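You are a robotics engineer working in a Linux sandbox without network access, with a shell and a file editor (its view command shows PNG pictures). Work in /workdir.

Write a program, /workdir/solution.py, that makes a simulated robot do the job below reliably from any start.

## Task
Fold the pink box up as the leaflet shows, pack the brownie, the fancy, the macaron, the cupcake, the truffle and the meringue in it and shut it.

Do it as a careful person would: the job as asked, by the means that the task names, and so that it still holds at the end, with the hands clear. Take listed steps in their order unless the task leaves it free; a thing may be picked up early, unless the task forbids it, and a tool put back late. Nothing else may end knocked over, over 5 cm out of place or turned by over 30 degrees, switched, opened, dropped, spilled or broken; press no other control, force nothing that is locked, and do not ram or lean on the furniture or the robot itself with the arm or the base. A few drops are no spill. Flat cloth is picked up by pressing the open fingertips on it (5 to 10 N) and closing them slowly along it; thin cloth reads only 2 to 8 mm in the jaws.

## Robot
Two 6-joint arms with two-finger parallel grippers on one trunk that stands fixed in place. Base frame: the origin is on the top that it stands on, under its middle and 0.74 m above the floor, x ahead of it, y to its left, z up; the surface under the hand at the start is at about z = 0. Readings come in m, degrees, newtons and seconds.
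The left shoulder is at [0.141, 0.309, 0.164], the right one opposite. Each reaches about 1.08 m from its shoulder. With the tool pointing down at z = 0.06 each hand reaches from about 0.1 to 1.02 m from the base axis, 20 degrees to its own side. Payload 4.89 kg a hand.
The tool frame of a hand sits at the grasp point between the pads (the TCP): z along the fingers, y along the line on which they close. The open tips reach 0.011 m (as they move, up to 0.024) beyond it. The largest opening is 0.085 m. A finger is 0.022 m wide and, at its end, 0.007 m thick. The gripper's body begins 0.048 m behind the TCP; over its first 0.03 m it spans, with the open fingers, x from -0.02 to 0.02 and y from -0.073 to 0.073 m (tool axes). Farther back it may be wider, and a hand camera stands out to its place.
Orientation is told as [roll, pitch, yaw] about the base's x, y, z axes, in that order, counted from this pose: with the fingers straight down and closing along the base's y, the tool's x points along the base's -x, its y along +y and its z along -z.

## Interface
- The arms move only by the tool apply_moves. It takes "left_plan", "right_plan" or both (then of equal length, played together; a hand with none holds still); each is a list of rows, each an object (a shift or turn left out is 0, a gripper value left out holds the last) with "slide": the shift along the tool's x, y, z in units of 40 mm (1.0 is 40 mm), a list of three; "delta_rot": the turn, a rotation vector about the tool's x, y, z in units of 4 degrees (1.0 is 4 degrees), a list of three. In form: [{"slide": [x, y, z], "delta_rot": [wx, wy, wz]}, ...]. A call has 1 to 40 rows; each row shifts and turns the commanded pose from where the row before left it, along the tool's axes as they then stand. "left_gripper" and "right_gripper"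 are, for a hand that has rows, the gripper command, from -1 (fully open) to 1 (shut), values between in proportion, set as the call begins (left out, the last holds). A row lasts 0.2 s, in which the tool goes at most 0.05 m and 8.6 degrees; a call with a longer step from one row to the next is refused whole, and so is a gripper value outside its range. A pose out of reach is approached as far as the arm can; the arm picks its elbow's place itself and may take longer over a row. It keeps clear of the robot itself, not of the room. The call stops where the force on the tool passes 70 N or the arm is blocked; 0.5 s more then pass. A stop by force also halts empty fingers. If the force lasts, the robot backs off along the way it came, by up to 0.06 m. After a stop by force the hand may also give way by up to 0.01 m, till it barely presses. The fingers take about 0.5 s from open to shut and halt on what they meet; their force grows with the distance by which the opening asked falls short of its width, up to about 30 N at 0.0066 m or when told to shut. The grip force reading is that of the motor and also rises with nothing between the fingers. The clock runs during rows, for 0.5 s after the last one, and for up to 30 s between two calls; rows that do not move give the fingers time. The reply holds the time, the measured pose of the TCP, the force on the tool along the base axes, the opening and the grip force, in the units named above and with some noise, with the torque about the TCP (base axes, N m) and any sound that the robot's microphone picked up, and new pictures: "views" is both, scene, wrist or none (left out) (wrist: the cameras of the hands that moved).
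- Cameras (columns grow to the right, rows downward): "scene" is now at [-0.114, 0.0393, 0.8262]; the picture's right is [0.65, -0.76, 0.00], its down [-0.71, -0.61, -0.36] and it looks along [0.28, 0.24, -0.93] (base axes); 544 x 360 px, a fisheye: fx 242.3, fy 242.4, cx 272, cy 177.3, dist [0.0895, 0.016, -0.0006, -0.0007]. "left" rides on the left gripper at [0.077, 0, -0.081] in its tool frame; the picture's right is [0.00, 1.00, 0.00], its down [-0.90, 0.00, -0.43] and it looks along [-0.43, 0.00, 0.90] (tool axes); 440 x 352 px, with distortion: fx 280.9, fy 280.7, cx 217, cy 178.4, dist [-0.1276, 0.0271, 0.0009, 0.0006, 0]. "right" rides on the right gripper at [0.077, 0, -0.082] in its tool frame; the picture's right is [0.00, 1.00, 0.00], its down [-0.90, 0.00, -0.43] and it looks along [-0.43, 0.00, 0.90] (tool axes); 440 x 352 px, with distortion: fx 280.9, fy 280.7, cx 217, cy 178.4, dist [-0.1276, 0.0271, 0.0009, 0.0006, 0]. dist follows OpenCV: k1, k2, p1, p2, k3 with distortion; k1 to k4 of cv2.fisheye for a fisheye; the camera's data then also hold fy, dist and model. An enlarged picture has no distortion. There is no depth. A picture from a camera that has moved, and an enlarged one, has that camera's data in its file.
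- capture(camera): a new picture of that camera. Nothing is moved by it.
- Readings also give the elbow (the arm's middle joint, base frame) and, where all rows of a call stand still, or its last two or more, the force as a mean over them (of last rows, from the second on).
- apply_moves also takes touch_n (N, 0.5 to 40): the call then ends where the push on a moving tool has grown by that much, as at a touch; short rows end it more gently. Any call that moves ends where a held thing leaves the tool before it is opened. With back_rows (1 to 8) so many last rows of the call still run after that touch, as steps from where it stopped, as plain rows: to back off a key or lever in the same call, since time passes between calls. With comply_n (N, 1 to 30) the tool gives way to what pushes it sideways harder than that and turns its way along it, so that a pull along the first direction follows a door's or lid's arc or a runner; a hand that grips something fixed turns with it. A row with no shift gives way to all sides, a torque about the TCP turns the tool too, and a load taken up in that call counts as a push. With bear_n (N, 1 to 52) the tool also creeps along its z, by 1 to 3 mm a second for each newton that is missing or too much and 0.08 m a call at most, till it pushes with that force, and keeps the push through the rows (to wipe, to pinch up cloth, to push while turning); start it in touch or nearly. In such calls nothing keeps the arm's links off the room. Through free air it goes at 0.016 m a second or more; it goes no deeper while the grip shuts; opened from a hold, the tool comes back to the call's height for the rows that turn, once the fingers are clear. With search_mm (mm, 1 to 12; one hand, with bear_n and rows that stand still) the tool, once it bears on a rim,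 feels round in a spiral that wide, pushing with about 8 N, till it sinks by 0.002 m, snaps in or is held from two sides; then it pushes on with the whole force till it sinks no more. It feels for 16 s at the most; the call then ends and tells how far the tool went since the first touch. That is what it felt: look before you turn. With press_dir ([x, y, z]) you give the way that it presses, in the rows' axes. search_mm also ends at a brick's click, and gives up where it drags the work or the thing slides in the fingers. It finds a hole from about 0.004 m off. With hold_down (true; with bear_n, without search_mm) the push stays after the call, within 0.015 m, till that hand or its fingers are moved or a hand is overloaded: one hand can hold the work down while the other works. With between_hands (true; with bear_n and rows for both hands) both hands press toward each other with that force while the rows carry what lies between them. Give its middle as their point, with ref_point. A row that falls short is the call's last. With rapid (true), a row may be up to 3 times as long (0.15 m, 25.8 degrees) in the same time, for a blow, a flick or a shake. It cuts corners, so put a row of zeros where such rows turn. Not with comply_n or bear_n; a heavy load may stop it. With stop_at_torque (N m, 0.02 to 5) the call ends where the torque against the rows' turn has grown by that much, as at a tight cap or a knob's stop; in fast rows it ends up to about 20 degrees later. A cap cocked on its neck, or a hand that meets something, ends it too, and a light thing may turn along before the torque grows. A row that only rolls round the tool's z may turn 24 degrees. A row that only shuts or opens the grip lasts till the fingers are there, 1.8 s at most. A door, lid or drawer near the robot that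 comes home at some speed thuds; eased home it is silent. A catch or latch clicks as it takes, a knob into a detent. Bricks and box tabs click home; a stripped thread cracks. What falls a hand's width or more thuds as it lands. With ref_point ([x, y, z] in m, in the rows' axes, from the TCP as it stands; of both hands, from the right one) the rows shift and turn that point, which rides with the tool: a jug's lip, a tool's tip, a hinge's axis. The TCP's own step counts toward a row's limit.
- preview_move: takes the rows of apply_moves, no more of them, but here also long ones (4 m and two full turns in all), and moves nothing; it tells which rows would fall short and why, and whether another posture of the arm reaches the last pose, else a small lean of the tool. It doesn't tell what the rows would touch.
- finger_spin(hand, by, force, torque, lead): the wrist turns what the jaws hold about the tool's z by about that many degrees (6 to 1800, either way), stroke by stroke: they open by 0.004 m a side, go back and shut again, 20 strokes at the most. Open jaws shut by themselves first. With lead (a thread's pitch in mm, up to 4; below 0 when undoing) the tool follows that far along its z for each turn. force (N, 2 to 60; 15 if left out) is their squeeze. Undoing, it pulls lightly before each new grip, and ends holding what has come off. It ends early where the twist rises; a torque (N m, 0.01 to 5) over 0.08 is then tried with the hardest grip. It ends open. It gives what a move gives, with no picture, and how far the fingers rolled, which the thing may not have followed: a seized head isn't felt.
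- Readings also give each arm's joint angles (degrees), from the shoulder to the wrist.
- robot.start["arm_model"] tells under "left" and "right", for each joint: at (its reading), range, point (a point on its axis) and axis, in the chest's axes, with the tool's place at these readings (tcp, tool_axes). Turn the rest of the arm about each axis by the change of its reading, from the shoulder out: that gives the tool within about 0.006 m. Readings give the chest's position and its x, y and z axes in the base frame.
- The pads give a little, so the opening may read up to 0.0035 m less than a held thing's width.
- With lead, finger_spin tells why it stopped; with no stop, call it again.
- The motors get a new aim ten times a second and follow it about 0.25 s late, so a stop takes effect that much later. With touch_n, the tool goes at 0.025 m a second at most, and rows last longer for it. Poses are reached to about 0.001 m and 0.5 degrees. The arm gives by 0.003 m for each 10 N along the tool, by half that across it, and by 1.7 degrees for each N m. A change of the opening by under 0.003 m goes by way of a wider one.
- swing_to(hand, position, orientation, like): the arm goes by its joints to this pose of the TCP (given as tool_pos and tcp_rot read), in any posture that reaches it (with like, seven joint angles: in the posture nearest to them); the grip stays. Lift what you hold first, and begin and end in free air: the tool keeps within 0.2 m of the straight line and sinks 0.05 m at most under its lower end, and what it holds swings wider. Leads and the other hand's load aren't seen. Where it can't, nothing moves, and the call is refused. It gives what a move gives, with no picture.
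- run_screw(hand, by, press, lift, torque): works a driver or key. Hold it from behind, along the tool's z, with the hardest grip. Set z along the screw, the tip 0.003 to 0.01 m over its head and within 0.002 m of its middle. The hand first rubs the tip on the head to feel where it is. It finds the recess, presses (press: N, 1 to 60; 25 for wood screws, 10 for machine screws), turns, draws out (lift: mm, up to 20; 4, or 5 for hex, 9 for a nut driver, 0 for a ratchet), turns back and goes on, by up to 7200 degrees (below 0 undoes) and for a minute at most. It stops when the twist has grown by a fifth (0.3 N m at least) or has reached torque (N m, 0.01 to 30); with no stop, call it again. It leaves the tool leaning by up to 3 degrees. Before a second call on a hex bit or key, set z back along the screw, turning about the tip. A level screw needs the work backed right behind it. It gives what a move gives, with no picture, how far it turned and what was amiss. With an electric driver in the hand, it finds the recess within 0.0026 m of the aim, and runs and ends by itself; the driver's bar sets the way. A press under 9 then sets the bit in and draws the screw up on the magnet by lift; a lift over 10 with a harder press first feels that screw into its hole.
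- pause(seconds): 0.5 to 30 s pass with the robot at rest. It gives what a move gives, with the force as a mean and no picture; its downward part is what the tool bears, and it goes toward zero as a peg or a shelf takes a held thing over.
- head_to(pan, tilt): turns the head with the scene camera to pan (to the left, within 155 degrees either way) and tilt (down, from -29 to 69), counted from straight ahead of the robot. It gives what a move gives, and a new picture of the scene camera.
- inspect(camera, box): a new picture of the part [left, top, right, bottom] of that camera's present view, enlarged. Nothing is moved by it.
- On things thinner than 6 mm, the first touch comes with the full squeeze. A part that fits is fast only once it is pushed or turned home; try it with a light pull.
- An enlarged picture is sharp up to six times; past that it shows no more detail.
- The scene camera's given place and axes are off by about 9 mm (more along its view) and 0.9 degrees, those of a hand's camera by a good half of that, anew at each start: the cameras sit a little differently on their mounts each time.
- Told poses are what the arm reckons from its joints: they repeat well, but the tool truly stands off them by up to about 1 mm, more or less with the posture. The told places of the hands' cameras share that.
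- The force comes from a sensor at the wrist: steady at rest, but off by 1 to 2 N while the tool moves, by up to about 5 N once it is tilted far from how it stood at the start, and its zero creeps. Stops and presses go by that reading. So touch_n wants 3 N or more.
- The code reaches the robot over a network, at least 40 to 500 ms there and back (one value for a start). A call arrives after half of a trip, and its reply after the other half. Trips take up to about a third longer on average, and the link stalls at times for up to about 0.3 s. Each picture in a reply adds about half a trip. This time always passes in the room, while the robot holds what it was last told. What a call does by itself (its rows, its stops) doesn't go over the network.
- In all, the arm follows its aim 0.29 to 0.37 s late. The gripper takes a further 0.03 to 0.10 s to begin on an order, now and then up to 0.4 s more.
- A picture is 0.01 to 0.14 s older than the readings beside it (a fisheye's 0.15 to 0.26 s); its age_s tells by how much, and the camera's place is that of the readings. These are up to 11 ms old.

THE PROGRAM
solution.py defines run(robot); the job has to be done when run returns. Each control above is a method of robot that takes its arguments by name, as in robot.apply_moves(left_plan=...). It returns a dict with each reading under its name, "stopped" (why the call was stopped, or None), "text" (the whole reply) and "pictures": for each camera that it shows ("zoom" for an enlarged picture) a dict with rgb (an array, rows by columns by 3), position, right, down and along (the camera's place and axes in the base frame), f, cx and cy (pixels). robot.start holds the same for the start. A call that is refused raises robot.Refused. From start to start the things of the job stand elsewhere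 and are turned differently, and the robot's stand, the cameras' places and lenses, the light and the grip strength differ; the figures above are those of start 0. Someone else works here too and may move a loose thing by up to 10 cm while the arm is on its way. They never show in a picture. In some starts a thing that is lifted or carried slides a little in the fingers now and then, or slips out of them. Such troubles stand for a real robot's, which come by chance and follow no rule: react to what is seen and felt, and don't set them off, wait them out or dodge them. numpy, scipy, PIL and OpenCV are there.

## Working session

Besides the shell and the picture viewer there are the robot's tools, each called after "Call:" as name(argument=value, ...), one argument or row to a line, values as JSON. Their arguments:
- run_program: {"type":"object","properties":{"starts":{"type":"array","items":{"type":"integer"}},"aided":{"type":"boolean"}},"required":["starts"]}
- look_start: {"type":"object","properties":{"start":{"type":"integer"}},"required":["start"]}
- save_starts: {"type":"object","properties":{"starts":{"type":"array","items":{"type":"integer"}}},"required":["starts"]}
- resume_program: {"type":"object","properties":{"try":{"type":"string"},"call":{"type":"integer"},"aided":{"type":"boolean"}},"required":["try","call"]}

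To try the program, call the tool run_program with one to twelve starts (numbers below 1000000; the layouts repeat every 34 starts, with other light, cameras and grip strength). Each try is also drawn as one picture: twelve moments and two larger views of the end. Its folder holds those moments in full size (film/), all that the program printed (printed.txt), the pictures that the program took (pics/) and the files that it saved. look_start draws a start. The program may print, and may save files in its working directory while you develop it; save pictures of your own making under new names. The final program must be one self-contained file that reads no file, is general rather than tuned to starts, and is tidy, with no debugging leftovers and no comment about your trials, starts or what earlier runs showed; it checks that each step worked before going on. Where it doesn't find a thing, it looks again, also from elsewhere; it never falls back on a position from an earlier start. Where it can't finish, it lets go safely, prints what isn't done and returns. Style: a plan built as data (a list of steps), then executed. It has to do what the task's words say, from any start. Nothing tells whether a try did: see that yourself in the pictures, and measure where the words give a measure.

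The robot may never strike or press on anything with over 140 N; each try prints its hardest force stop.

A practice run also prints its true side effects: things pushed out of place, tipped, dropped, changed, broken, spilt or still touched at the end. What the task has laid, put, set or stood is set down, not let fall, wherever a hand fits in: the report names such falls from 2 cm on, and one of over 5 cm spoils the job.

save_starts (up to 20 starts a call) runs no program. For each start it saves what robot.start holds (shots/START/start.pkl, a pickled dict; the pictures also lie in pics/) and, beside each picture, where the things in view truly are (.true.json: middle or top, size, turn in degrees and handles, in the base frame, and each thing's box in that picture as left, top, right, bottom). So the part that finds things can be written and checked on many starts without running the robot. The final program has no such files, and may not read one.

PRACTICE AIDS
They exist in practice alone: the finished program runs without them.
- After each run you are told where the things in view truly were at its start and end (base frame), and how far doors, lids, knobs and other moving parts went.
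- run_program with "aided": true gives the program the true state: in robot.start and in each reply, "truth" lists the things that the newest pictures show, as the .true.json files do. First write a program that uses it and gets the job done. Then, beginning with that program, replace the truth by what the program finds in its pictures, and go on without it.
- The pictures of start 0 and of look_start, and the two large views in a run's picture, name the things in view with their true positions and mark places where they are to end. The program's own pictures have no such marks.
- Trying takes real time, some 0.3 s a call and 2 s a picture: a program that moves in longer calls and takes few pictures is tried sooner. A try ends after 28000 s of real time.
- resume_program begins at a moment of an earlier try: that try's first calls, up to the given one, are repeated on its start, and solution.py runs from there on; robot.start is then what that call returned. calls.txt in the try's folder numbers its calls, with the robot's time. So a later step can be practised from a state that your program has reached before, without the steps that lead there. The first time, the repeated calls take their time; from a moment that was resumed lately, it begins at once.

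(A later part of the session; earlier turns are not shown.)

```bash
cd /workdir && cat src/e_job.py
```

```text
# ---------------------------------------------------------------- the skills

HOLD_TURNS = [(yaw, lean, toward) for lean in (0, 15, 30, 45) for toward in (range(0, 360, 30) if lean else [0])
              for yaw in (range(0, 360, 45) if lean < 40 else (toward, toward + 180))]
GRASP_HEIGHT = 2.5  # of the fingertips over what a sweet stands on
Grip = namedtuple("Grip", "yaw lean width")


def rest(pose, rows):
    return [(pose, SLOW)] * rows


def spread_out(strokes, count=6):
    """A few poses of the strokes that lie far apart."""
    poses = np.array([pose for stroke in strokes for pose, _ in stroke])
    wrists = poses[:, :3] @ (60, 0, -150, 1)
    picks = [0]
    while len(picks) < count:
        picks.append(norm(wrists[:, None] - wrists[picks]).min(1).argmax())
    return poses[picks]


class Job:
    """The skills that the plan's steps name. Each raises Trouble unless it sees that it has worked."""

    def __init__(self, robot):
        self.robot = robot
        self.arms = Arms(robot)
        self.eyes = Eyes(robot, self.arms)
        self.attempt = 0
        self.held = None

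    # -- moving about the box

    def box(self):
        return on_table(*self.eyes.place)

    def placed(self, stroke):
        return [(self.box() @ pose, pace) for pose, pace in stroke]

    def stroke(self, hand, stroke, width=None):
        return self.arms.move({hand: self.placed(stroke)}, None if width is None else {hand: width})

    def hover(self, goals, widths):
        """Takes hands to poses over the box and parks any other."""
        self.arms.travel({**PARKED, **{h: self.box() @ pose for h, pose in goals.items()}}, widths)
        self.check_place()

    def check_place(self):
        expected = self.eyes.place
        self.eyes.see_box()
        if norm((self.eyes.place - expected) * (1, 1, 3)) > 20:
            raise Trouble("the box has been moved")

    def check_angle(self, name, least):
        self.eyes.see_box(name)
        if self.eyes.angles[name] < least:
            raise Trouble(f"the {name} stands at {self.eyes.angles[name]:.0f} degrees")

    def bring(self, station):
        """Moves the box to where the arms have room for the next fold."""
        flat = self.eyes.angles.get("left side", 0) < 70
        too_near = max(6 - self.arms.to_furniture(box_edges(station, self.eyes.angles)).min(), 0)
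        station = np.subtract(station, (too_near, 0.0, 0.0))
        for _ in range(5):
            if norm((self.eyes.place - station) * (1, 1, 3)) < (14 if flat else 8):
                return
            place = self.eyes.place
            stops = [station, np.append(station[:2], place[2]), np.append(place[:2], station[2])]
            stop = max(stops, key=lambda stop: min(self.room_to_drag([place, stop, station]), 0) // 5)
            (self.slide if flat else self.tow)(stop)
        raise Trouble("the box does not follow the hand")

    def swept(self, stops):
        """The edges of the box all along its way through these places."""
        return np.concatenate([box_edges(place, self.eyes.angles)
                               for a, b in zip(stops, stops[1:]) for place in np.linspace(a, b, 7)])

    def room_to_drag(self, stops):
        edges = self.swept(stops)
        standing = edges[edges[..., 2].max(1) > 10]
        return capsule_gaps(FEET, FEET_RADII, standing, 0).min(initial=self.arms.to_furniture(edges).min())

    def best_drag(self, grips, station):
        """The hand, pose and opening, out of these, with most room on the way to the station."""
        line = np.array([on_table(*p) for p in np.linspace(self.eyes.place, station, 8)])

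        def merit(choice):
            hand, pose, width = choice
            poses = np.concatenate([line @ pose, raised(line[[-1, 0]] @ pose, 65)])
            joints = arm_joints(hand, poses)
            wraps = np.abs(np.diff(joints[:8], axis=0)).max() > 90
            far = np.abs(joints[0] - arm_joints(hand, self.arms.aim[hand])).max()
            return min(self.arms.room_alone(hand, poses, width).min(), 40) - width / 8 - far / 50 - 99 * wraps

        return max(((hand, *grip) for hand in HANDS for grip in grips), key=merit)

    def drag_line(self, pose, station):
        return [(on_table(*p) @ pose, 15) for p in np.linspace(self.eyes.place, station, 5)]

    def slide(self, station):
        """Drags the flat blank by pressing two fingertips on a part that is far out of place."""
        spots = [((128, y), yaw, 26) for y in (106, -107) for yaw in range(0, 360, 45)]
        spots += [((127, 0), yaw, 80) for yaw in (0, 180)]
        if self.eyes.angles.get("left side", 0) > 5:
            spots = [((0, 105), yaw, 80) for yaw in (90, 270)]
        off = [norm(carry(self.box() - on_table(*station), (*spot, 0))) for spot, _, _ in spots]
        grips = [(tip_pose((*spot, CARD - 3.8), hand_axes(yaw), width), width)
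                 for (spot, yaw, width), far in zip(spots, off) if far > 0.6 * max(off)]
        hand, pose, width = self.best_drag(grips, station)
        self.hover({hand: raised(pose, 70)}, {hand: width})
        self.stroke(hand, [(raised(pose, 12), 30), (pose, 6)])
        line = self.drag_line(pose, station)
        self.arms.move({hand: line + [line[-1], (raised(line[-1][0], 70), 25)]})
        self.eyes.place = station
        self.eyes.see_box()

    def tow(self, station):
        """Drags the box by a wall that stands."""
        if "inner wall" in self.eyes.fixed:
            grips = [(wall_grasp(0, 30, yaw), 40) for yaw in (0, 180)]
        else:
            sides = [PANELS[side].crease[0] for side in ("left side", "right side") if self.eyes.angles.get(side, 0) > 70]
            grips = [(tip_pose((x, y, 30), hand_axes(yaw)), 40) for x in sides for y in (0, 40, -40) for yaw in (90, 270)]
        hand, pose, width = self.best_drag(grips, station)
        self.hover({hand: raised(pose, 55)}, {hand: width})
        for height in (30, 0):
            self.stroke(hand, [(raised(pose, height), 14)])
            self.check_place()
        self.pinch(hand, "wall")
        self.arms.move({hand: self.drag_line(pose, station)})
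        self.eyes.place = np.array(station, float)
        self.stroke(hand, rest(pose, 2) + [(raised(pose, 55), 28)], width)
        self.eyes.see_box()

    def hold_choices(self, worker, strokes, spots, shapes):
        """Poses in which the other hand can press on the spots, with the room and the cost of each."""
        arms, helper = self.arms, OTHER[worker]
        turns = [hand_axes(*t) for t in HOLD_TURNS]
        holds = np.array([tip_pose((*spot, CARD + tip_extent(axes, UP)), axes) for spot in spots for axes in turns])
        edges = np.concatenate([box_edges(self.eyes.place, {**self.eyes.angles, **s}) for s in shapes])
        edges = edges[edges[..., 2].max(1) > 10]
        joints = arm_joints(helper, self.box() @ holds)
        room, body = arms.room(helper, joints, 0)
        room = np.minimum(room, 2.5 * capsule_gaps(body[:, 8:], RADII[8:], edges, 0).min((1, 2)))
        holds, joints, body, room = (a[room > 0] for a in (holds, joints, body, room))
        if not len(holds):
            raise Trouble("no room to hold the box")

        def gap_to_worker(body, poses):
            working = arm_shape(worker, arm_joints(worker, self.box() @ poses), 0)[1]
            return capsule_gaps(body[:, None, :14], RADII[:14], working[:, :14], RADII[:14]).min((1, 2, 3))

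        room = np.minimum(room, gap_to_worker(body, spread_out(strokes)))
        for height in (30, 65):
            gaps, body = arms.room(helper, arm_joints(helper, raised(self.box() @ holds, height)), 0)
            ends = np.array([strokes[0][0][0], strokes[-1][-1][0]])
            room = np.minimum.reduce([room, gaps, gap_to_worker(body, ends)])
        far = np.abs(joints - arm_joints(helper, arms.aim[helper])).max(1)
        return holds, room, 9 * (1 + holds[:, 2, 2]) + far / 50

    def hold_for(self, worker, strokes, spots, shapes, width=0):
        """Takes the worker to the start of its strokes and presses the box down with the other hand."""
        helper = OTHER[worker]
        holds, room, cost = self.hold_choices(worker, strokes, spots, shapes)
        for enough in (30, 40, 50, 60):
            best = (np.minimum(room, enough + 10 * self.attempt) - cost).argmax()
            hold = holds[best]
            cost = cost + 99 * (norm(holds[:, :3, 2] - hold[:3, 2]) < 0.01)
            self.hover({worker: strokes[0][0][0], helper: raised(hold, 65)}, {worker: width, helper: 0})
            down = [(raised(hold, 8), 30), (raised(hold, -9), 9)]
            work = strokes[0][:1] * 2 + sum(strokes, [])
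            if self.arms.allowed({helper: self.placed(down), worker: self.placed(work)}):
                self.stroke(helper, down)
                if self.arms.force(helper)[2] < 8:
                    raise Trouble("the hand does not bear on the box")
                return
        raise Trouble("no room for both hands")

    def lift_off(self, hand, height=74):
        self.arms.move({hand: [(raised(self.arms.aim[hand], height), 38)]})

    # -- folding

    def survey(self):
        if not self.attempt:
            self.arms.move({h: [(raised(p, max(370 - p[2, 3], 0)), FAST)] for h, p in self.arms.aim.items()})
        self.arms.travel(ASIDE, {"left": 0, "right": 0})
        self.eyes.survey(pan=-8 * self.attempt)

    def calibrate(self):
        """Looks at the flat blank from all round, to learn how the cameras really sit."""
        spots = np.array([(x, y) for x in range(-30, 151, 30) for y in range(-130, 141, 30)])
        rounds = (0, 150, (90, 110)), (90, 75, (120, -130)), (180, 130, (120, -100)), (270, 75, (90, 140))
        views = []
        for hand in HANDS:
            for yaw, height, aim in rounds[::1 if hand == "right" else -1]:
                poses = self.box() @ np.array([tip_pose((*spot, height), hand_axes(yaw)) for spot in spots])
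                room = self.arms.room_alone(hand, poses, 0)
                best = (np.minimum(room, 50) - norm(spots - aim) / 8).argmax()
                if room[best] > 20:
                    self.arms.travel({**PARKED, hand: poses[best]}, {hand: 0})
                    views.append(self.eyes.view(hand))
        if sum(view.camera == "left" for view in views) < 2:
            raise Trouble("no room to look at the blank")
        self.arms.travel(ASIDE)
        self.eyes.calibrate(views)

    def stands(self, name, least):
        """Whether a second look has shown that a fold did work after all."""
        return self.attempt and self.eyes.angles.get(name, 0) >= least

    def fold_panel(self, name, station, hand, style, along, bend, spots, least):
        if self.stands(name, least):
            return
        self.bring(station)
        strokes = style(name, along, min(bend + 3 * self.attempt, 172))
        self.hold_for(hand, strokes, spots, [{name: 45}, {name: 90}])
        self.eyes.worked.add(name)
        self.stroke(hand, strokes[0])
        self.stroke(hand, strokes[1])
        if bend > 90 + SPRING_BACK:
            self.robot.pause(seconds=CREEP_TIME - 0.5)
        self.stroke(hand, strokes[2])
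        self.lift_off(OTHER[hand])
        self.check_angle(name, least)

    def fold_ear(self, name, station, hand, yaw, spots):
        """Pinches an ear from above and twists it in."""
        if self.stands(name, 85):
            return
        self.bring(station)
        self.eyes.see_box(name)
        angle = self.eyes.angles[name]
        strokes = ear_strokes(name, yaw, angle + 22 * (angle < 0), 92 + SPRING_BACK + 2 * self.attempt)
        self.hold_for(hand, strokes, spots, [{}, {name: 45}, {name: 90}, {name: 150}], 64 if angle < 30 else 36)
        self.stroke(hand, strokes[0])
        self.check_place()
        self.eyes.worked.add(name)
        self.pinch(hand, name)
        self.stroke(hand, strokes[1])
        self.robot.pause(seconds=CREEP_TIME - 0.5)
        self.stroke(hand, strokes[2])
        self.stroke(hand, strokes[3], 22)
        self.lift_off(OTHER[hand])
        self.check_angle(name, 85)

    def pinch(self, hand, name):
        self.arms.move({hand: rest(self.arms.aim[hand], 1)}, {hand: 0})
        if not 0.7 < self.arms.opening(hand) < 10:
            raise Trouble(f"the {name} is not between the fingers")

    def fold_front(self, station, spots):
        """Raises the front wall, rolls the inner wall over the ears and presses its tabs home."""
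        self.bring(station)
        lift, roll = front_strokes(), roll_strokes(46 if self.eyes.angles.get("wall top", 0) > 30 else 76)
        self.hold_for("left", lift + roll[:1], spots, [{"front wall": 90, "wall top": 22, "inner wall": 32}])
        self.eyes.worked.add("front wall")
        self.stroke("left", lift[0])
        self.stroke("left", lift[1] + lift[2])
        self.check_angle("front wall", 30)
        self.stroke("left", roll[0], ROLL_WIDTHS[0])
        self.lift_off("right", 25)
        self.arms.edges = box_edges(self.eyes.place, {**self.eyes.angles, "front wall": 90, "inner wall": 50})
        self.arms.travel({"right": PARKED["right"]})
        self.eyes.angles.update({"wall top": 50, "inner wall": 40})
        self.stroke("left", roll[1], ROLL_WIDTHS[1])
        self.press_tabs()
        self.eyes.fix({name: 90 for name in ("front wall", "wall top", "inner wall", "left side", "right side",
                                             "left front ear", "right front ear")})
        self.eyes.see_box()

    def seat_tabs(self):
        """Shuts the jaws on the double wall by steps, so that the tabs drop into their slots on the way."""
        low = wall_grasp(0, 11)
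        for width, lean in ((12, 0), (9, 0), (6, 0), (3, 0), (0, 0), (0, 6), (0, 10)):
            self.stroke("left", [(wall_grasp(0, 11, lean=lean), 5)] * 2 + rest(low, 2), width)
            if self.arms.opening("left") < 9.3:
                self.stroke("left", rest(low, 4), max(width + 3.2, 10))
                return self.arms.reply["left_grasp_force"] < 0.45
        return False

    def press_tabs(self):
        """Seats the tabs, then presses on the wall's top till both have clicked."""
        told, above, high = "", wall_grasp(0, 75), wall_grasp(0, 21)
        for _ in range(4):
            if not self.seat_tabs():
                # Tabs that hang over the floor are drawn down by the grip.
                self.stroke("left", [(high, 5)], 8)
                self.stroke("left", rest(high, 4) + [(wall_grasp(0, 9), 2)], 0)
                continue
            self.stroke("left", [(wall_grasp(0, 66), 20)])
            for z in (51, 49.5, 48):
                if told.count("click") < 2:
                    told += self.stroke("left", [(wall_grasp(0, z), 3)], 0)
            self.stroke("left", [(above, 20)])
            if told.count("click") >= 2:
                return
            self.stroke("left", rest(above, 2) + [(wall_grasp(0, 11), 16)], ROLL_WIDTHS[0])
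        raise Trouble("the tabs did not click home")

    def shut_lid(self, station):
        """Swings the lid over and tucks its flap in, whose spring then keeps it shut."""
        shut, ready = {"left": 0, "right": 0}, at_front(110, 110, 18)
        if self.eyes.angles.get("back wall", 0) < 20:
            self.bring(station)
            swing = lid_stroke()
            self.hover({"left": at_front(70, 100, 22), "right": swing[0][0]}, shut)
            self.stroke("left", [(at_front(70, 64, 22), 20), (at_front(70, 53.5, 22), 5)])
            self.eyes.worked.add("lid")
            self.stroke("right", swing)
            self.stroke("left", [(at_front(70, 64, 22), 6), (ready, 20)])
        else:
            self.hover({"left": frame((0, 25, 0)) @ ready, "right": at_back(90, 150)}, shut)
            self.stroke("right", [(at_back(90, 110), 20)] + over_hinge(90, 41))
            self.stroke("left", [(ready, 12)])
        for hand, stroke, width in tuck_strokes():
            self.stroke(hand, stroke, width)
        self.robot.pause(seconds=CREEP_TIME)
        self.stroke("left", [(at_front(45, 62, 0), 4), (at_front(70, 130), 35)])
        self.stroke("right", [(at_back(20, 46), 7), (at_back(10, 130), 30)])
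        self.eyes.angles.update({"back wall": 88, "lid": 92, "lid flap": 86})
        self.check_shut()

    def check_shut(self):
        self.check_angle("lid", 86)

    # -- the sweets

    def grasp_pose(self, grip, spot, yaw, floor=0):
        axes = hand_axes(yaw, grip.lean, yaw)
        depth = (15 - GRASP_HEIGHT - tip_extent(axes, UP)) / cos(grip.lean)
        return tip_pose(np.array([spot[0], spot[1], floor + 15]) + axes[:, 2] * depth, axes, grip.width)

    def room_to_reach(self, poses, width):
        both = self.arms.room_alone("left", np.concatenate([poses, raised(poses, 70)]), width)
        return both.reshape(2, -1).min(0)

    def way_to(self, poses):
        return np.abs(arm_joints("left", poses) - arm_joints("left", self.arms.aim["left"])).max(1)

    def best_grip(self, name):
        if name not in self.eyes.sweets:
            self.search(name)
        sweet, (*spot, yaw) = SWEETS[name], self.eyes.sweets[name]
        others = np.array([[(*p[:2], 0), (*p[:2], 12)] for n, p in self.eyes.sweets.items() if n != name])
        grips = [Grip(yaw + a, lean, sweet.length if a % 180 else sweet.width)
                 for a in range(0, 360, 90 if sweet.cornered else 15)
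                 for lean in (0, 12, -12, 20, -20, 30, -30, 40, -40, 50)]
        poses = np.array([self.grasp_pose(g, spot, g.yaw) for g in grips])
        hand = arm_shape("left", arm_joints("left", poses), 60)[1][:, 8:]
        beside = np.minimum(capsule_gaps(hand, RADII[8:], others.reshape(-1, 2, 3), 28).min((1, 2), initial=99),
                            capsule_gaps(hand, RADII[8:], self.arms.edges, 0).min((1, 2)))
        room = np.minimum(self.room_to_reach(poses, 60), 25 + 2 * beside)
        cost = [abs(g.lean) / 4 + (g.width - sweet.width) / 3 + 5 * (abs(g.lean) > 20) for g in grips]
        return grips[np.argmax(np.minimum(room, 32 + 8 * self.attempt) - cost - self.way_to(poses) / 90)]

    def squeeze(self, width):
        """Shuts the left hand lightly, in two steps so that the fingers meet the sweet slowly."""
        for step in (4.5, 0):
            self.arms.move({"left": rest(self.arms.aim["left"], 1)}, {"left": width + step})

    def approach(self, name):
        """Brings the open fingers down round a sweet, and starts over if it is moved meanwhile."""
        arms = self.arms
        for _ in range(5):
            grip = self.best_grip(name)
            spot = first = self.eyes.sweets[name]
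            arms.travel({**PARKED, "left": raised(self.grasp_pose(grip, spot, grip.yaw), 70)}, {"left": grip.width + 18})
            for slack, height, pace in ((25, SWEETS[name].height + 4, 14), (9, 0, 2), (9, None, None)):
                found = self.eyes.see_sweet(name)
                if found is None or norm(found[:2] - spot[:2]) > slack:
                    break
                if height is None:
                    return grip, arms.aim["left"], spot
                spot = found
                pose = raised(self.grasp_pose(grip, spot, grip.yaw + (spot[2] - first[2] + 45) % 90 - 45), height)
                across = raised(pose, arms.aim["left"][2, 3] - pose[2, 3])
                arms.move({"left": [(across, 14), (pose, pace), (pose, pace)]}, **({} if height else {"touch_n": 3.5}))
            self.lift_off("left", max(95 - arms.aim["left"][2, 3], 1))
        raise Trouble(f"the {name} does not stay where it was seen")

    def pick(self, name):
        """Takes a sweet off the table, with a grip too light to dent it."""
        arms = self.arms
        grip, pose, found = self.approach(name)
        for tighter in (0, 0.5, 1, 1.5, 2):
            self.squeeze(grip.width - SWEETS[name].squeeze - tighter)
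            arms.move({"left": [(raised(pose, 15), 6)]})
            if self.eyes.holds(name, np.linalg.inv(pose) @ on_table(*found)):
                self.held = name, pose, np.linalg.inv(pose) @ on_table(*found)
                del self.eyes.sweets[name]
                arms.move({"left": [(raised(pose, 58), 25)]})
                return grip
            arms.move({"left": rest(arms.aim["left"], 1) + [(pose, 8)]}, {"left": grip.width + 8})
        raise Trouble(f"the {name} does not come up with the fingers")

    def put(self, pose):
        """Sets the held sweet down and lets go of it."""
        arms, (name, _, in_hand) = self.arms, self.held
        if not self.eyes.holds(name, in_hand):
            raise Trouble(f"the {name} has slipped out of the fingers")
        arms.move({"left": [(raised(pose, 50), 25), (raised(pose, 12), 20), (pose, 5)]})
        self.held = None
        arms.move({"left": rest(pose, 3) + [(raised(pose, 30), 15), (raised(pose, 75), 25)]},
                  {"left": arms.opening("left") + SWEETS[name].squeeze + 4})
        down = pose @ in_hand
        self.eyes.sweets[name] = np.array([*down[:2, 3], atan2(down[1, 0], down[0, 0])])
        if self.eyes.see_sweet(name) is None:
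            raise Trouble(f"the {name} is not where it was set down")

    def set_aside(self, name, zone):
        """Moves a sweet to the nearest free spot outside the zone where the hand can stand upright."""
        grip = self.pick(name)
        spots = np.array([(x, y) for x in range(120, 420, 20) for y in range(40, 320, 20)])
        others = np.array([p[:2] for p in self.eyes.sweets.values()]).reshape(-1, 2)
        poses = np.array([self.grasp_pose(grip, spot, grip.yaw, 0.5) for spot in spots])
        upright = np.array([tip_pose((*spot, GRASP_HEIGHT), hand_axes(-45)) for spot in spots])
        room = np.minimum.reduce([norm(spots[:, None] - others).min(1, initial=999) - 60,
                                  norm(spots[:, None] - zone).min(1) - 50,
                                  self.room_to_reach(poses, 60), self.room_to_reach(upright, 60)])
        pose = poses[(np.minimum(room, 40) - norm(spots - self.held[1][:2, 3]) / 50).argmax()]
        self.arms.travel({"left": raised(pose, 58)})
        self.put(pose)

    def ground(self, stops):
        """Points of the table that the box passes over on its way through these places."""
        edges = self.swept(stops)
        return np.linspace(edges[:, 0, :2], edges[:, 1, :2], 6).reshape(-1, 2)

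    def make_room(self, stations):
        """Clears the ground that the box and the fingers round it will cover."""
        zone = self.ground([self.eyes.place, *stations])
        for name in SWEETS:
            if name in self.eyes.sweets and norm(zone - self.eyes.sweets[name][:2]).min() < 58:
                self.set_aside(name, zone)

    def search(self, name):
        """Looks for a sweet from above the table, then from closer by with a hand's camera."""
        self.arms.travel(ASIDE)
        self.eyes.find_sweets(self.eyes.view("scene", SWEET_GROUND))
        for spot in ((330, 400), (330, 200), (330, 40), (150, 120), (170, -100)):
            if name not in self.eyes.sweets:
                self.arms.travel({"left": frame((*spot, 330), hand_axes(-60))})
                self.eyes.find_sweets(self.eyes.view("left"))
        if name not in self.eyes.sweets:
            raise Trouble(f"the {name} is nowhere to be seen")

    def pack(self, name, station, column, row):
        self.bring(station)
        if abs(self.best_grip(name).lean) > 20:
            self.set_aside(name, self.ground([self.eyes.place] * 2))
        grip = self.pick(name)
        spot = (column * (68 - grip.width / 2), row)
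        poses = np.array([self.grasp_pose(grip, spot, yaw + 90 * column, CARD + 0.5) for yaw in (0, 180)])
        outward = dot(poses[:, :2, 2], np.sign(spot)) < -0.3
        room = self.room_to_reach(self.box() @ poses, grip.width)
        pose = poses[(np.minimum(room, 32) - 15 * outward - self.way_to(self.box() @ poses) / 90).argmax()]
        self.hover({"left": raised(pose, 75)}, None)
        self.put(self.box() @ pose)
        if norm(self.eyes.sweets[name][:2] - carry(self.box(), (*spot, 0))[:2]) > 15:
            raise Trouble(f"the {name} is not in its place")

    # -- when something has gone wrong

    def let_go(self):
        """Sets down what is held, opens the fingers and lifts the hands clear."""
        arms = self.arms
        if self.held and self.eyes.holds(self.held[0], self.held[2]):
            self.lift_off("left", max(100 - arms.aim["left"][2, 3], 1))
            arms.travel({"left": raised(self.held[1], 58)})
            self.put(self.held[1])
        self.held = None
        for hand in sorted(HANDS, key=lambda h: -arms.aim[h][2, 3]):
            if arms.aim[hand][2, 3] < 95:
                gap = arms.opening(hand)
                arms.move({hand: rest(arms.aim[hand], 1)}, {hand: 60 if 0.7 < gap < 25 else gap + 4})
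                self.lift_off(hand, 105 - arms.aim[hand][2, 3])

    def recover(self):
        self.let_go()
        self.arms.travel(ASIDE)
        if self.arms.wall is not None:
            self.eyes.see_surroundings()
            self.eyes.find_box()

    def withdraw(self):
        self.arms.travel(PARKED)
        self.check_shut()
```

```bash
cd /workdir && cat src/a_geometry.py src/f_plan.py
```

```text
"""Folds the pink box, packs the six sweets in it and shuts it.

Lengths are in mm and angles in degrees. A pose is a 4 x 4 matrix. The box frame sits in the
middle of the box's floor, with X toward its left side and Y toward its front wall.
"""
import re
from collections import namedtuple
from functools import partial

import cv2
import numpy as np
from scipy.optimize import least_squares, minimize
from scipy.spatial.transform import Rotation


class Trouble(Exception):
    """A step cannot be done, or did not work."""


# ---------------------------------------------------------------- geometry

UP = np.array([0.0, 0.0, 1.0])
FINGERS_DOWN = np.diag([-1.0, 1.0, -1.0])


def sin(angle):
    return np.sin(np.radians(angle))


def cos(angle):
    return np.cos(np.radians(angle))


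def atan2(y, x):
    return np.degrees(np.arctan2(y, x))


def dot(a, b):
    return np.einsum("...i,...i->...", a, b)


def norm(a):
    return np.linalg.norm(a, axis=-1)


def turn(axis, angle):
    return Rotation.from_rotvec(np.multiply(axis, np.radians(angle))).as_matrix()


def frame(origin=(0, 0, 0), axes=np.eye(3)):
    pose = np.eye(4)
    pose[:3, :3], pose[:3, 3] = axes, origin
    return pose


def on_table(x, y, yaw):
    return frame((x, y, 0), turn(UP, yaw))


def carry(pose, points):
    return np.asarray(points, float) @ pose[:3, :3].T + pose[:3, 3]


def raised(pose, height):
    return frame(UP * height) @ pose


def hand_axes(yaw, lean=0, toward=0):
    """Fingers down and turned by yaw, with the wrist leaning over toward a direction."""
    return turn((-sin(toward), cos(toward), 0), lean) @ turn(UP, yaw) @ FINGERS_DOWN


def segment_gaps(a, b):
    """Distances between segments, given as (..., 2, 3) arrays."""
    u, v, r = a[..., 1, :] - a[..., 0, :], b[..., 1, :] - b[..., 0, :], a[..., 0, :] - b[..., 0, :]
    uu, vv, uv, ur, vr = dot(u, u), dot(v, v), dot(u, v), dot(u, r), dot(v, r)
    s = np.clip((uv * vr - ur * vv) / (uu * vv - uv * uv + 1e-3), 0, 1)
    t = np.clip((uv * s + vr) / vv, 0, 1)
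    s = np.clip((uv * t - ur) / uu, 0, 1)
    return norm(r + s[..., None] * u - t[..., None] * v)


def capsule_gaps(a, radii_a, b, radii_b):
    """Free space between each capsule of a and each capsule of b."""
    return segment_gaps(a[..., :, None, :, :], b[..., None, :, :, :]) - radii_a[:, None] - radii_b


# ---------------------------------------------------------------- the box

CARD = 1.6
Panel = namedtuple("Panel", "parent crease outward outline")


def oblong(x0, x1, y0, y1):
    return [(x0, y0), (x1, y0), (x1, y1), (x0, y1)]


def with_right_twins(panels):
    for name, p in list(panels.items()):
        if name.startswith("left"):
            crease, outward, *outline = [(-x, y) for x, y in [p.crease, p.outward] + p.outline[::-1]]
            panels[name.replace("left", "right")] = Panel(
                p.parent.replace("left", "right"), crease, outward, outline)
    return panels


PANELS = with_right_twins({
    "floor": Panel(None, None, None, oblong(-101, 101, -80, 79.3)),
    "front wall": Panel("floor", (0, 79.3), (0, 1), oblong(-101, 101, 79.3, 131.7)),
    "wall top": Panel("front wall", (0, 131.7), (0, 1), oblong(-99, 99, 131.7, 135.9)),
    "inner wall": Panel("wall top", (0, 135.9), (0, 1), [(-99, 135.9), (99, 135.9), (96, 186.8), (-96, 186.8)]),
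    "back wall": Panel("floor", (0, -80), (0, -1), oblong(-101, 101, -132, -80)),
    "lid": Panel("back wall", (0, -132), (0, -1), oblong(-98, 98, -284, -132)),
    "lid flap": Panel("lid", (0, -284), (0, -1), [(-94, -284), (-82, -330.5), (82, -330.5), (94, -284)]),
    "left side": Panel("floor", (101, 0), (1, 0), oblong(101, 153.6, -78.3, 77.3)),
    "left front ear": Panel("left side", (127, 77.3), (0, 1),
                            [(103.5, 77.3), (152.3, 77.3), (152.3, 117), (141.8, 136.8), (103.5, 136.8)]),
    "left back ear": Panel("left side", (127, -78.3), (0, -1),
                           [(103.5, -78.3), (103.5, -136), (141.8, -136), (152.3, -117), (152.3, -78.3)]),
    "left lid wing": Panel("lid", (98, -224), (1, 0),
                           [(98, -137), (98, -281.3), (143, -263.8), (143, -186), (127.6, -158.8),
                            (115.8, -145.5), (105, -139.3)]),
})


def panel_poses(angles):
    """What carries each panel from the flat blank to its place, for these crease angles."""
    poses = {"floor": frame(UP * CARD / 2)}
    for name, p in PANELS.items():
        if p.parent:
            crease = np.array([*p.crease, 0])
            axes = turn((p.outward[1], -p.outward[0], 0), angles.get(name, 0))
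            poses[name] = poses[p.parent] @ frame(crease - axes @ crease, axes)
    return poses


def box_outlines(place, angles):
    base = on_table(*place)
    return {name: carry(base @ pose, [(x, y, 0) for x, y in PANELS[name].outline])
            for name, pose in panel_poses(angles).items()}


def box_edges(place, angles):
    return np.concatenate([np.stack([c, np.roll(c, -1, 0)], 1)
                           for c in box_outlines(place, angles).values()])


# The squeeze is by how much the jaws are asked to shut past the width: a grip of 1 to 2 N.
Sweet = namedtuple("Sweet", "length width height cornered squeeze")
SWEETS = {
    "brownie": Sweet(46, 34, 22, True, 3.0),
    "fancy": Sweet(40, 40, 24, True, 1.8),
    "macaron": Sweet(41, 41, 23, False, 1.5),
    "cupcake": Sweet(40, 40, 37, False, 4.0),
    "truffle": Sweet(31, 31, 27, False, 2.8),
    "meringue": Sweet(40, 40, 31, False, 0.9),
}

# ---------------------------------------------------------------- the robot's body

HANDS = ("left", "right")
OTHER = {"left": "right", "right": "left"}
MIRROR = {"left": np.array([1, -1, 1]), "right": np.array([1, 1, 1])}
ARM_FOOT = np.array([60, -420, 164])
JOINT_RANGE = np.array([[-170, 170], [-95, 112], [2, 164], [-66, 273], [8, 170], [-175, 175]])
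WIDEST = 85
FINGERTIPS = np.array([11, 6.8])
# Capsules: base, shoulder, upper arm, elbow, forearm, three of the wrist, then those of the hand.
RADII = np.array([75, 84, 55, 78, 42, 40, 40, 40, 40, 22, 24, 24, 15, 15, 11, 11])
MAST = np.array([[(0, 0, -10), (0, 0, 40)], [(-60, 0, 90), (45, 0, 90)], [(0, 0, 100), (-100, 0, 850)]])
MAST_RADII = np.array([52, 30, 20])
FEET = np.array([MAST[0], [(60, -420, 0), (60, -420, 60)]])
FEET_RADII = np.array([52, 97])


def tip_reach(width):
    """How far the fingertips stand out beyond the TCP at this opening."""
    return np.sqrt(57.5 ** 2 - (width / 2 - 5.65) ** 2) - 33


def tip_pose(point, axes, width=0):
    return frame(np.asarray(point, float) - axes[:, 2] * tip_reach(width), axes)


def tip_extent(axes, direction):
    """How far the shut fingertips reach from their middle in a direction."""
    return np.abs(np.asarray(direction) @ axes[:, :2]) @ FINGERTIPS


def hand_capsules(width):
    tip = tip_reach(width)
    body = [[(0, 0, -180), (0, 0, -115)], [(0, -20, -70), (0, 20, -70)],
            [(-38, 0, -110), (-38, 0, -95)], [(82, -5, -100), (82, 5, -100)]]
    links = [[(0, s * (width / 2 + 22), tip - 54), (0, s * (51 + width * 0.12), -65 - width / 4)]
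             for s in (1, -1)]
    fingers = [[(0, s * (width / 2 + 4), tip - 9), (0, s * (width / 2 + 7), tip - 50)] for s in (1, -1)]
    return np.array(body + links + fingers)


def arm_joints(hand, poses):
    """The six joint angles for each pose of the TCP."""
    x, z, p = (np.asarray(poses)[..., :3, i] * MIRROR[hand] for i in (0, 2, 3))
    wrist = p - 242 * z - ARM_FOOT
    reach = np.sqrt(np.maximum(norm(wrist[..., :2]) ** 2 - 134 ** 2, 0))
    pan = (atan2(wrist[..., 1], wrist[..., 0]) - atan2(134, reach) + 180) % 360 - 180
    ahead = np.stack([cos(pan), sin(pan), 0 * pan], -1)
    pitch = atan2(-dot(z, ahead), -z[..., 2])
    swing = np.degrees(np.arccos(np.clip(dot(z, np.cross(UP, ahead)), -1, 1)))
    link = ahead * cos(pitch)[..., None] - UP * sin(pitch)[..., None]
    u, v = dot(wrist - 100 * link, ahead), (wrist - 100 * link)[..., 2]
    elbow = np.degrees(np.arccos(np.clip((u * u + v * v - 425 ** 2 - 392 ** 2) / (2 * 425 * 392), -1, 1)))
    lift = atan2(u, v) - atan2(392 * sin(elbow), 425 + 392 * cos(elbow))
    roll = atan2(dot(x, np.cross(link, z)), -dot(x, link))
    return np.stack([pan, lift, elbow, lift + elbow - pitch, swing, roll], -1)


def arm_shape(hand, joints, width):
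    """The poses of the TCP (n, 4, 4) and the arm's capsules (n, 16, 2, 3) for rows of joint angles."""
    pan, lift, elbow, bend, swing, roll = np.atleast_2d(joints).T[..., None]
    ahead = np.hstack([cos(pan), sin(pan), 0 * pan])
    side = np.cross(UP, ahead)
    pitch = lift + elbow - bend
    upper = 425 * (ahead * sin(lift) + UP * cos(lift))
    w1 = upper + 392 * (ahead * sin(lift + elbow) + UP * cos(lift + elbow)) + 7 * side
    link = ahead * cos(pitch) - UP * sin(pitch)
    w2 = w1 + 127 * side
    w3 = w2 + 100 * link
    z = side * cos(swing) - sin(swing) * (ahead * sin(pitch) + UP * cos(pitch))
    x = np.cross(link, z) * sin(roll) - link * cos(roll)
    ends = [(0 * z - 100 * UP, 0 * z + 20 * UP), (38 * side, 158 * side),
            (138 * side, 138 * side + 0.94 * upper), (upper + 27 * side, upper + 147 * side),
            (upper + 7 * side, w1), (w1 - 20 * side, w1 + 120 * side),
            (w2 - 10 * link, w3 + 10 * link), (w3 - 20 * z, w3 + 60 * z)]
    mirror = MIRROR[hand]
    arm = (np.transpose(ends, (2, 0, 1, 3)) + ARM_FOOT) * mirror
    x, z, p = x * mirror, z * mirror, (w3 + 242 * z + ARM_FOOT) * mirror
    poses = np.tile(np.eye(4), (len(p), 1, 1))
    poses[:, :3] = np.stack([x, np.cross(z, x), z, p], -1)
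    gripper = p[:, None, None] + np.einsum("nij,cej->ncei", poses[:, :3, :3], hand_capsules(width))
    return poses, np.concatenate([arm, gripper], 1)


def body_clearance(joints, capsules):
    """Free space of one arm to the mast, to its own base and to its joint stops."""
    own = capsule_gaps(capsules[:, 5:], RADII[5:], capsules[:, :5], RADII[:5])
    own[:, :3, 4] = np.inf
    mast = capsule_gaps(capsules[:, 2:], RADII[2:], MAST, MAST_RADII)
    stops = np.minimum(joints - JOINT_RANGE[:, 0], JOINT_RANGE[:, 1] - joints).min(-1)
    _, lift, elbow, bend = joints.T[:4]
    reach = 425 * sin(lift) + 392 * sin(lift + elbow) + 100 * cos(lift + elbow - bend)
    return np.minimum.reduce([own.min((1, 2)), mast.min((1, 2)) + 7, 7 * stops, reach - 85])


# ---------------------------------------------------------------- the plan

Step = namedtuple("Step", "goal skill settings")
ATTEMPTS = 4


def spots(xs, ys):
    return [(x, y) for x in xs for y in ys]


def build_plan():
    """Stations are places (x, y, yaw) of the box, between the robot's feet, where a fold has room."""
    first, second, third, fourth, fifth = (80, -195, 0), (97, -184, 7), (55, -195, 18), (52, -185, -64), (108, -182, -35)
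    packing = (135, -190, -90)

    def panel(name, station, hand, style, along, bend, least, xs, ys):
        return Step(f"fold the {name}", Job.fold_panel, dict(
            name=name, station=station, hand=hand, style=style, along=along, bend=bend, least=least, spots=spots(xs, ys)))

    def ear(name, station, hand, yaw, xs, ys):
        return Step(f"fold the {name}", Job.fold_ear, dict(name=name, station=station, hand=hand, yaw=yaw, spots=spots(xs, ys)))

    def sweet(name, column, row):
        return Step(f"pack the {name}", Job.pack, dict(name=name, station=packing, column=column, row=row))

    return [
        Step("find the things", Job.survey, {}),
        Step("measure the blank", Job.calibrate, {}),
        Step("make room for folding", Job.make_room, dict(stations=[first, second, third, fourth, fifth])),
        panel("left side", first, "left", fold_strokes, 0, 168, 84, (-70, -50), (0,)),
        panel("right side", second, "right", fold_strokes, 20, 168, 84, (60, 40), (10,)),
        ear("right front ear", third, "right", 90, (30, 70), (-105, -140)),
        ear("left back ear", third, "left", 270, (-80, -55), (105, 125)),
        ear("left front ear", fourth, "left", 270, (0, 35), (-105, -45)),
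        ear("right back ear", fourth, "right", 90, (-70, 0), (160,)),
        Step("raise and lock the front wall", Job.fold_front, dict(station=fifth, spots=spots((-20, 0, 20), (-55,)))),
        panel("left lid wing", (108, -197, -116), "right", hook_strokes, -26, 160, 85, (-20, 0, 20), (-160,)),
        panel("right lid wing", (106, -150, -62), "right", hook_strokes, -26, 161, 85, (20, 60), (-160, -190)),
        panel("lid flap", (146, -198, -98), "right", hook_strokes, 0, 103, 38, (0, 20, 40), (-165, -185)),
        sweet("brownie", -1, -38),
        sweet("fancy", 1, -38),
        sweet("macaron", -1, 32),
        sweet("cupcake", 1, 32),
        sweet("truffle", 0, -45),
        sweet("meringue", 0, 22),
        Step("shut the lid", Job.shut_lid, dict(station=(106, -195, -90))),
        Step("take the hands away", Job.withdraw, {}),
    ]


def carry_out(job, step):
    """Tries a step, with a fresh look after each failure. Tells whether it has worked."""
    for job.attempt in range(ATTEMPTS):
        try:
            if job.attempt:
                job.recover()
            step.skill(job, **step.settings)
            return True
        except (Trouble, job.robot.Refused) as trouble:
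            print(f"Could not {step.goal}: {trouble}.")
    return False


def run(robot):
    job, plan = Job(robot), build_plan()
    while plan and carry_out(job, plan[0]):
        plan.pop(0)
    if not plan:
        return print("The box is folded, packed and shut.")
    try:
        job.let_go()
    except (Trouble, robot.Refused) as trouble:
        print(f"Could not lift the hands clear: {trouble}.")
    print("Not done:", "; ".join(step.goal for step in plan))
```

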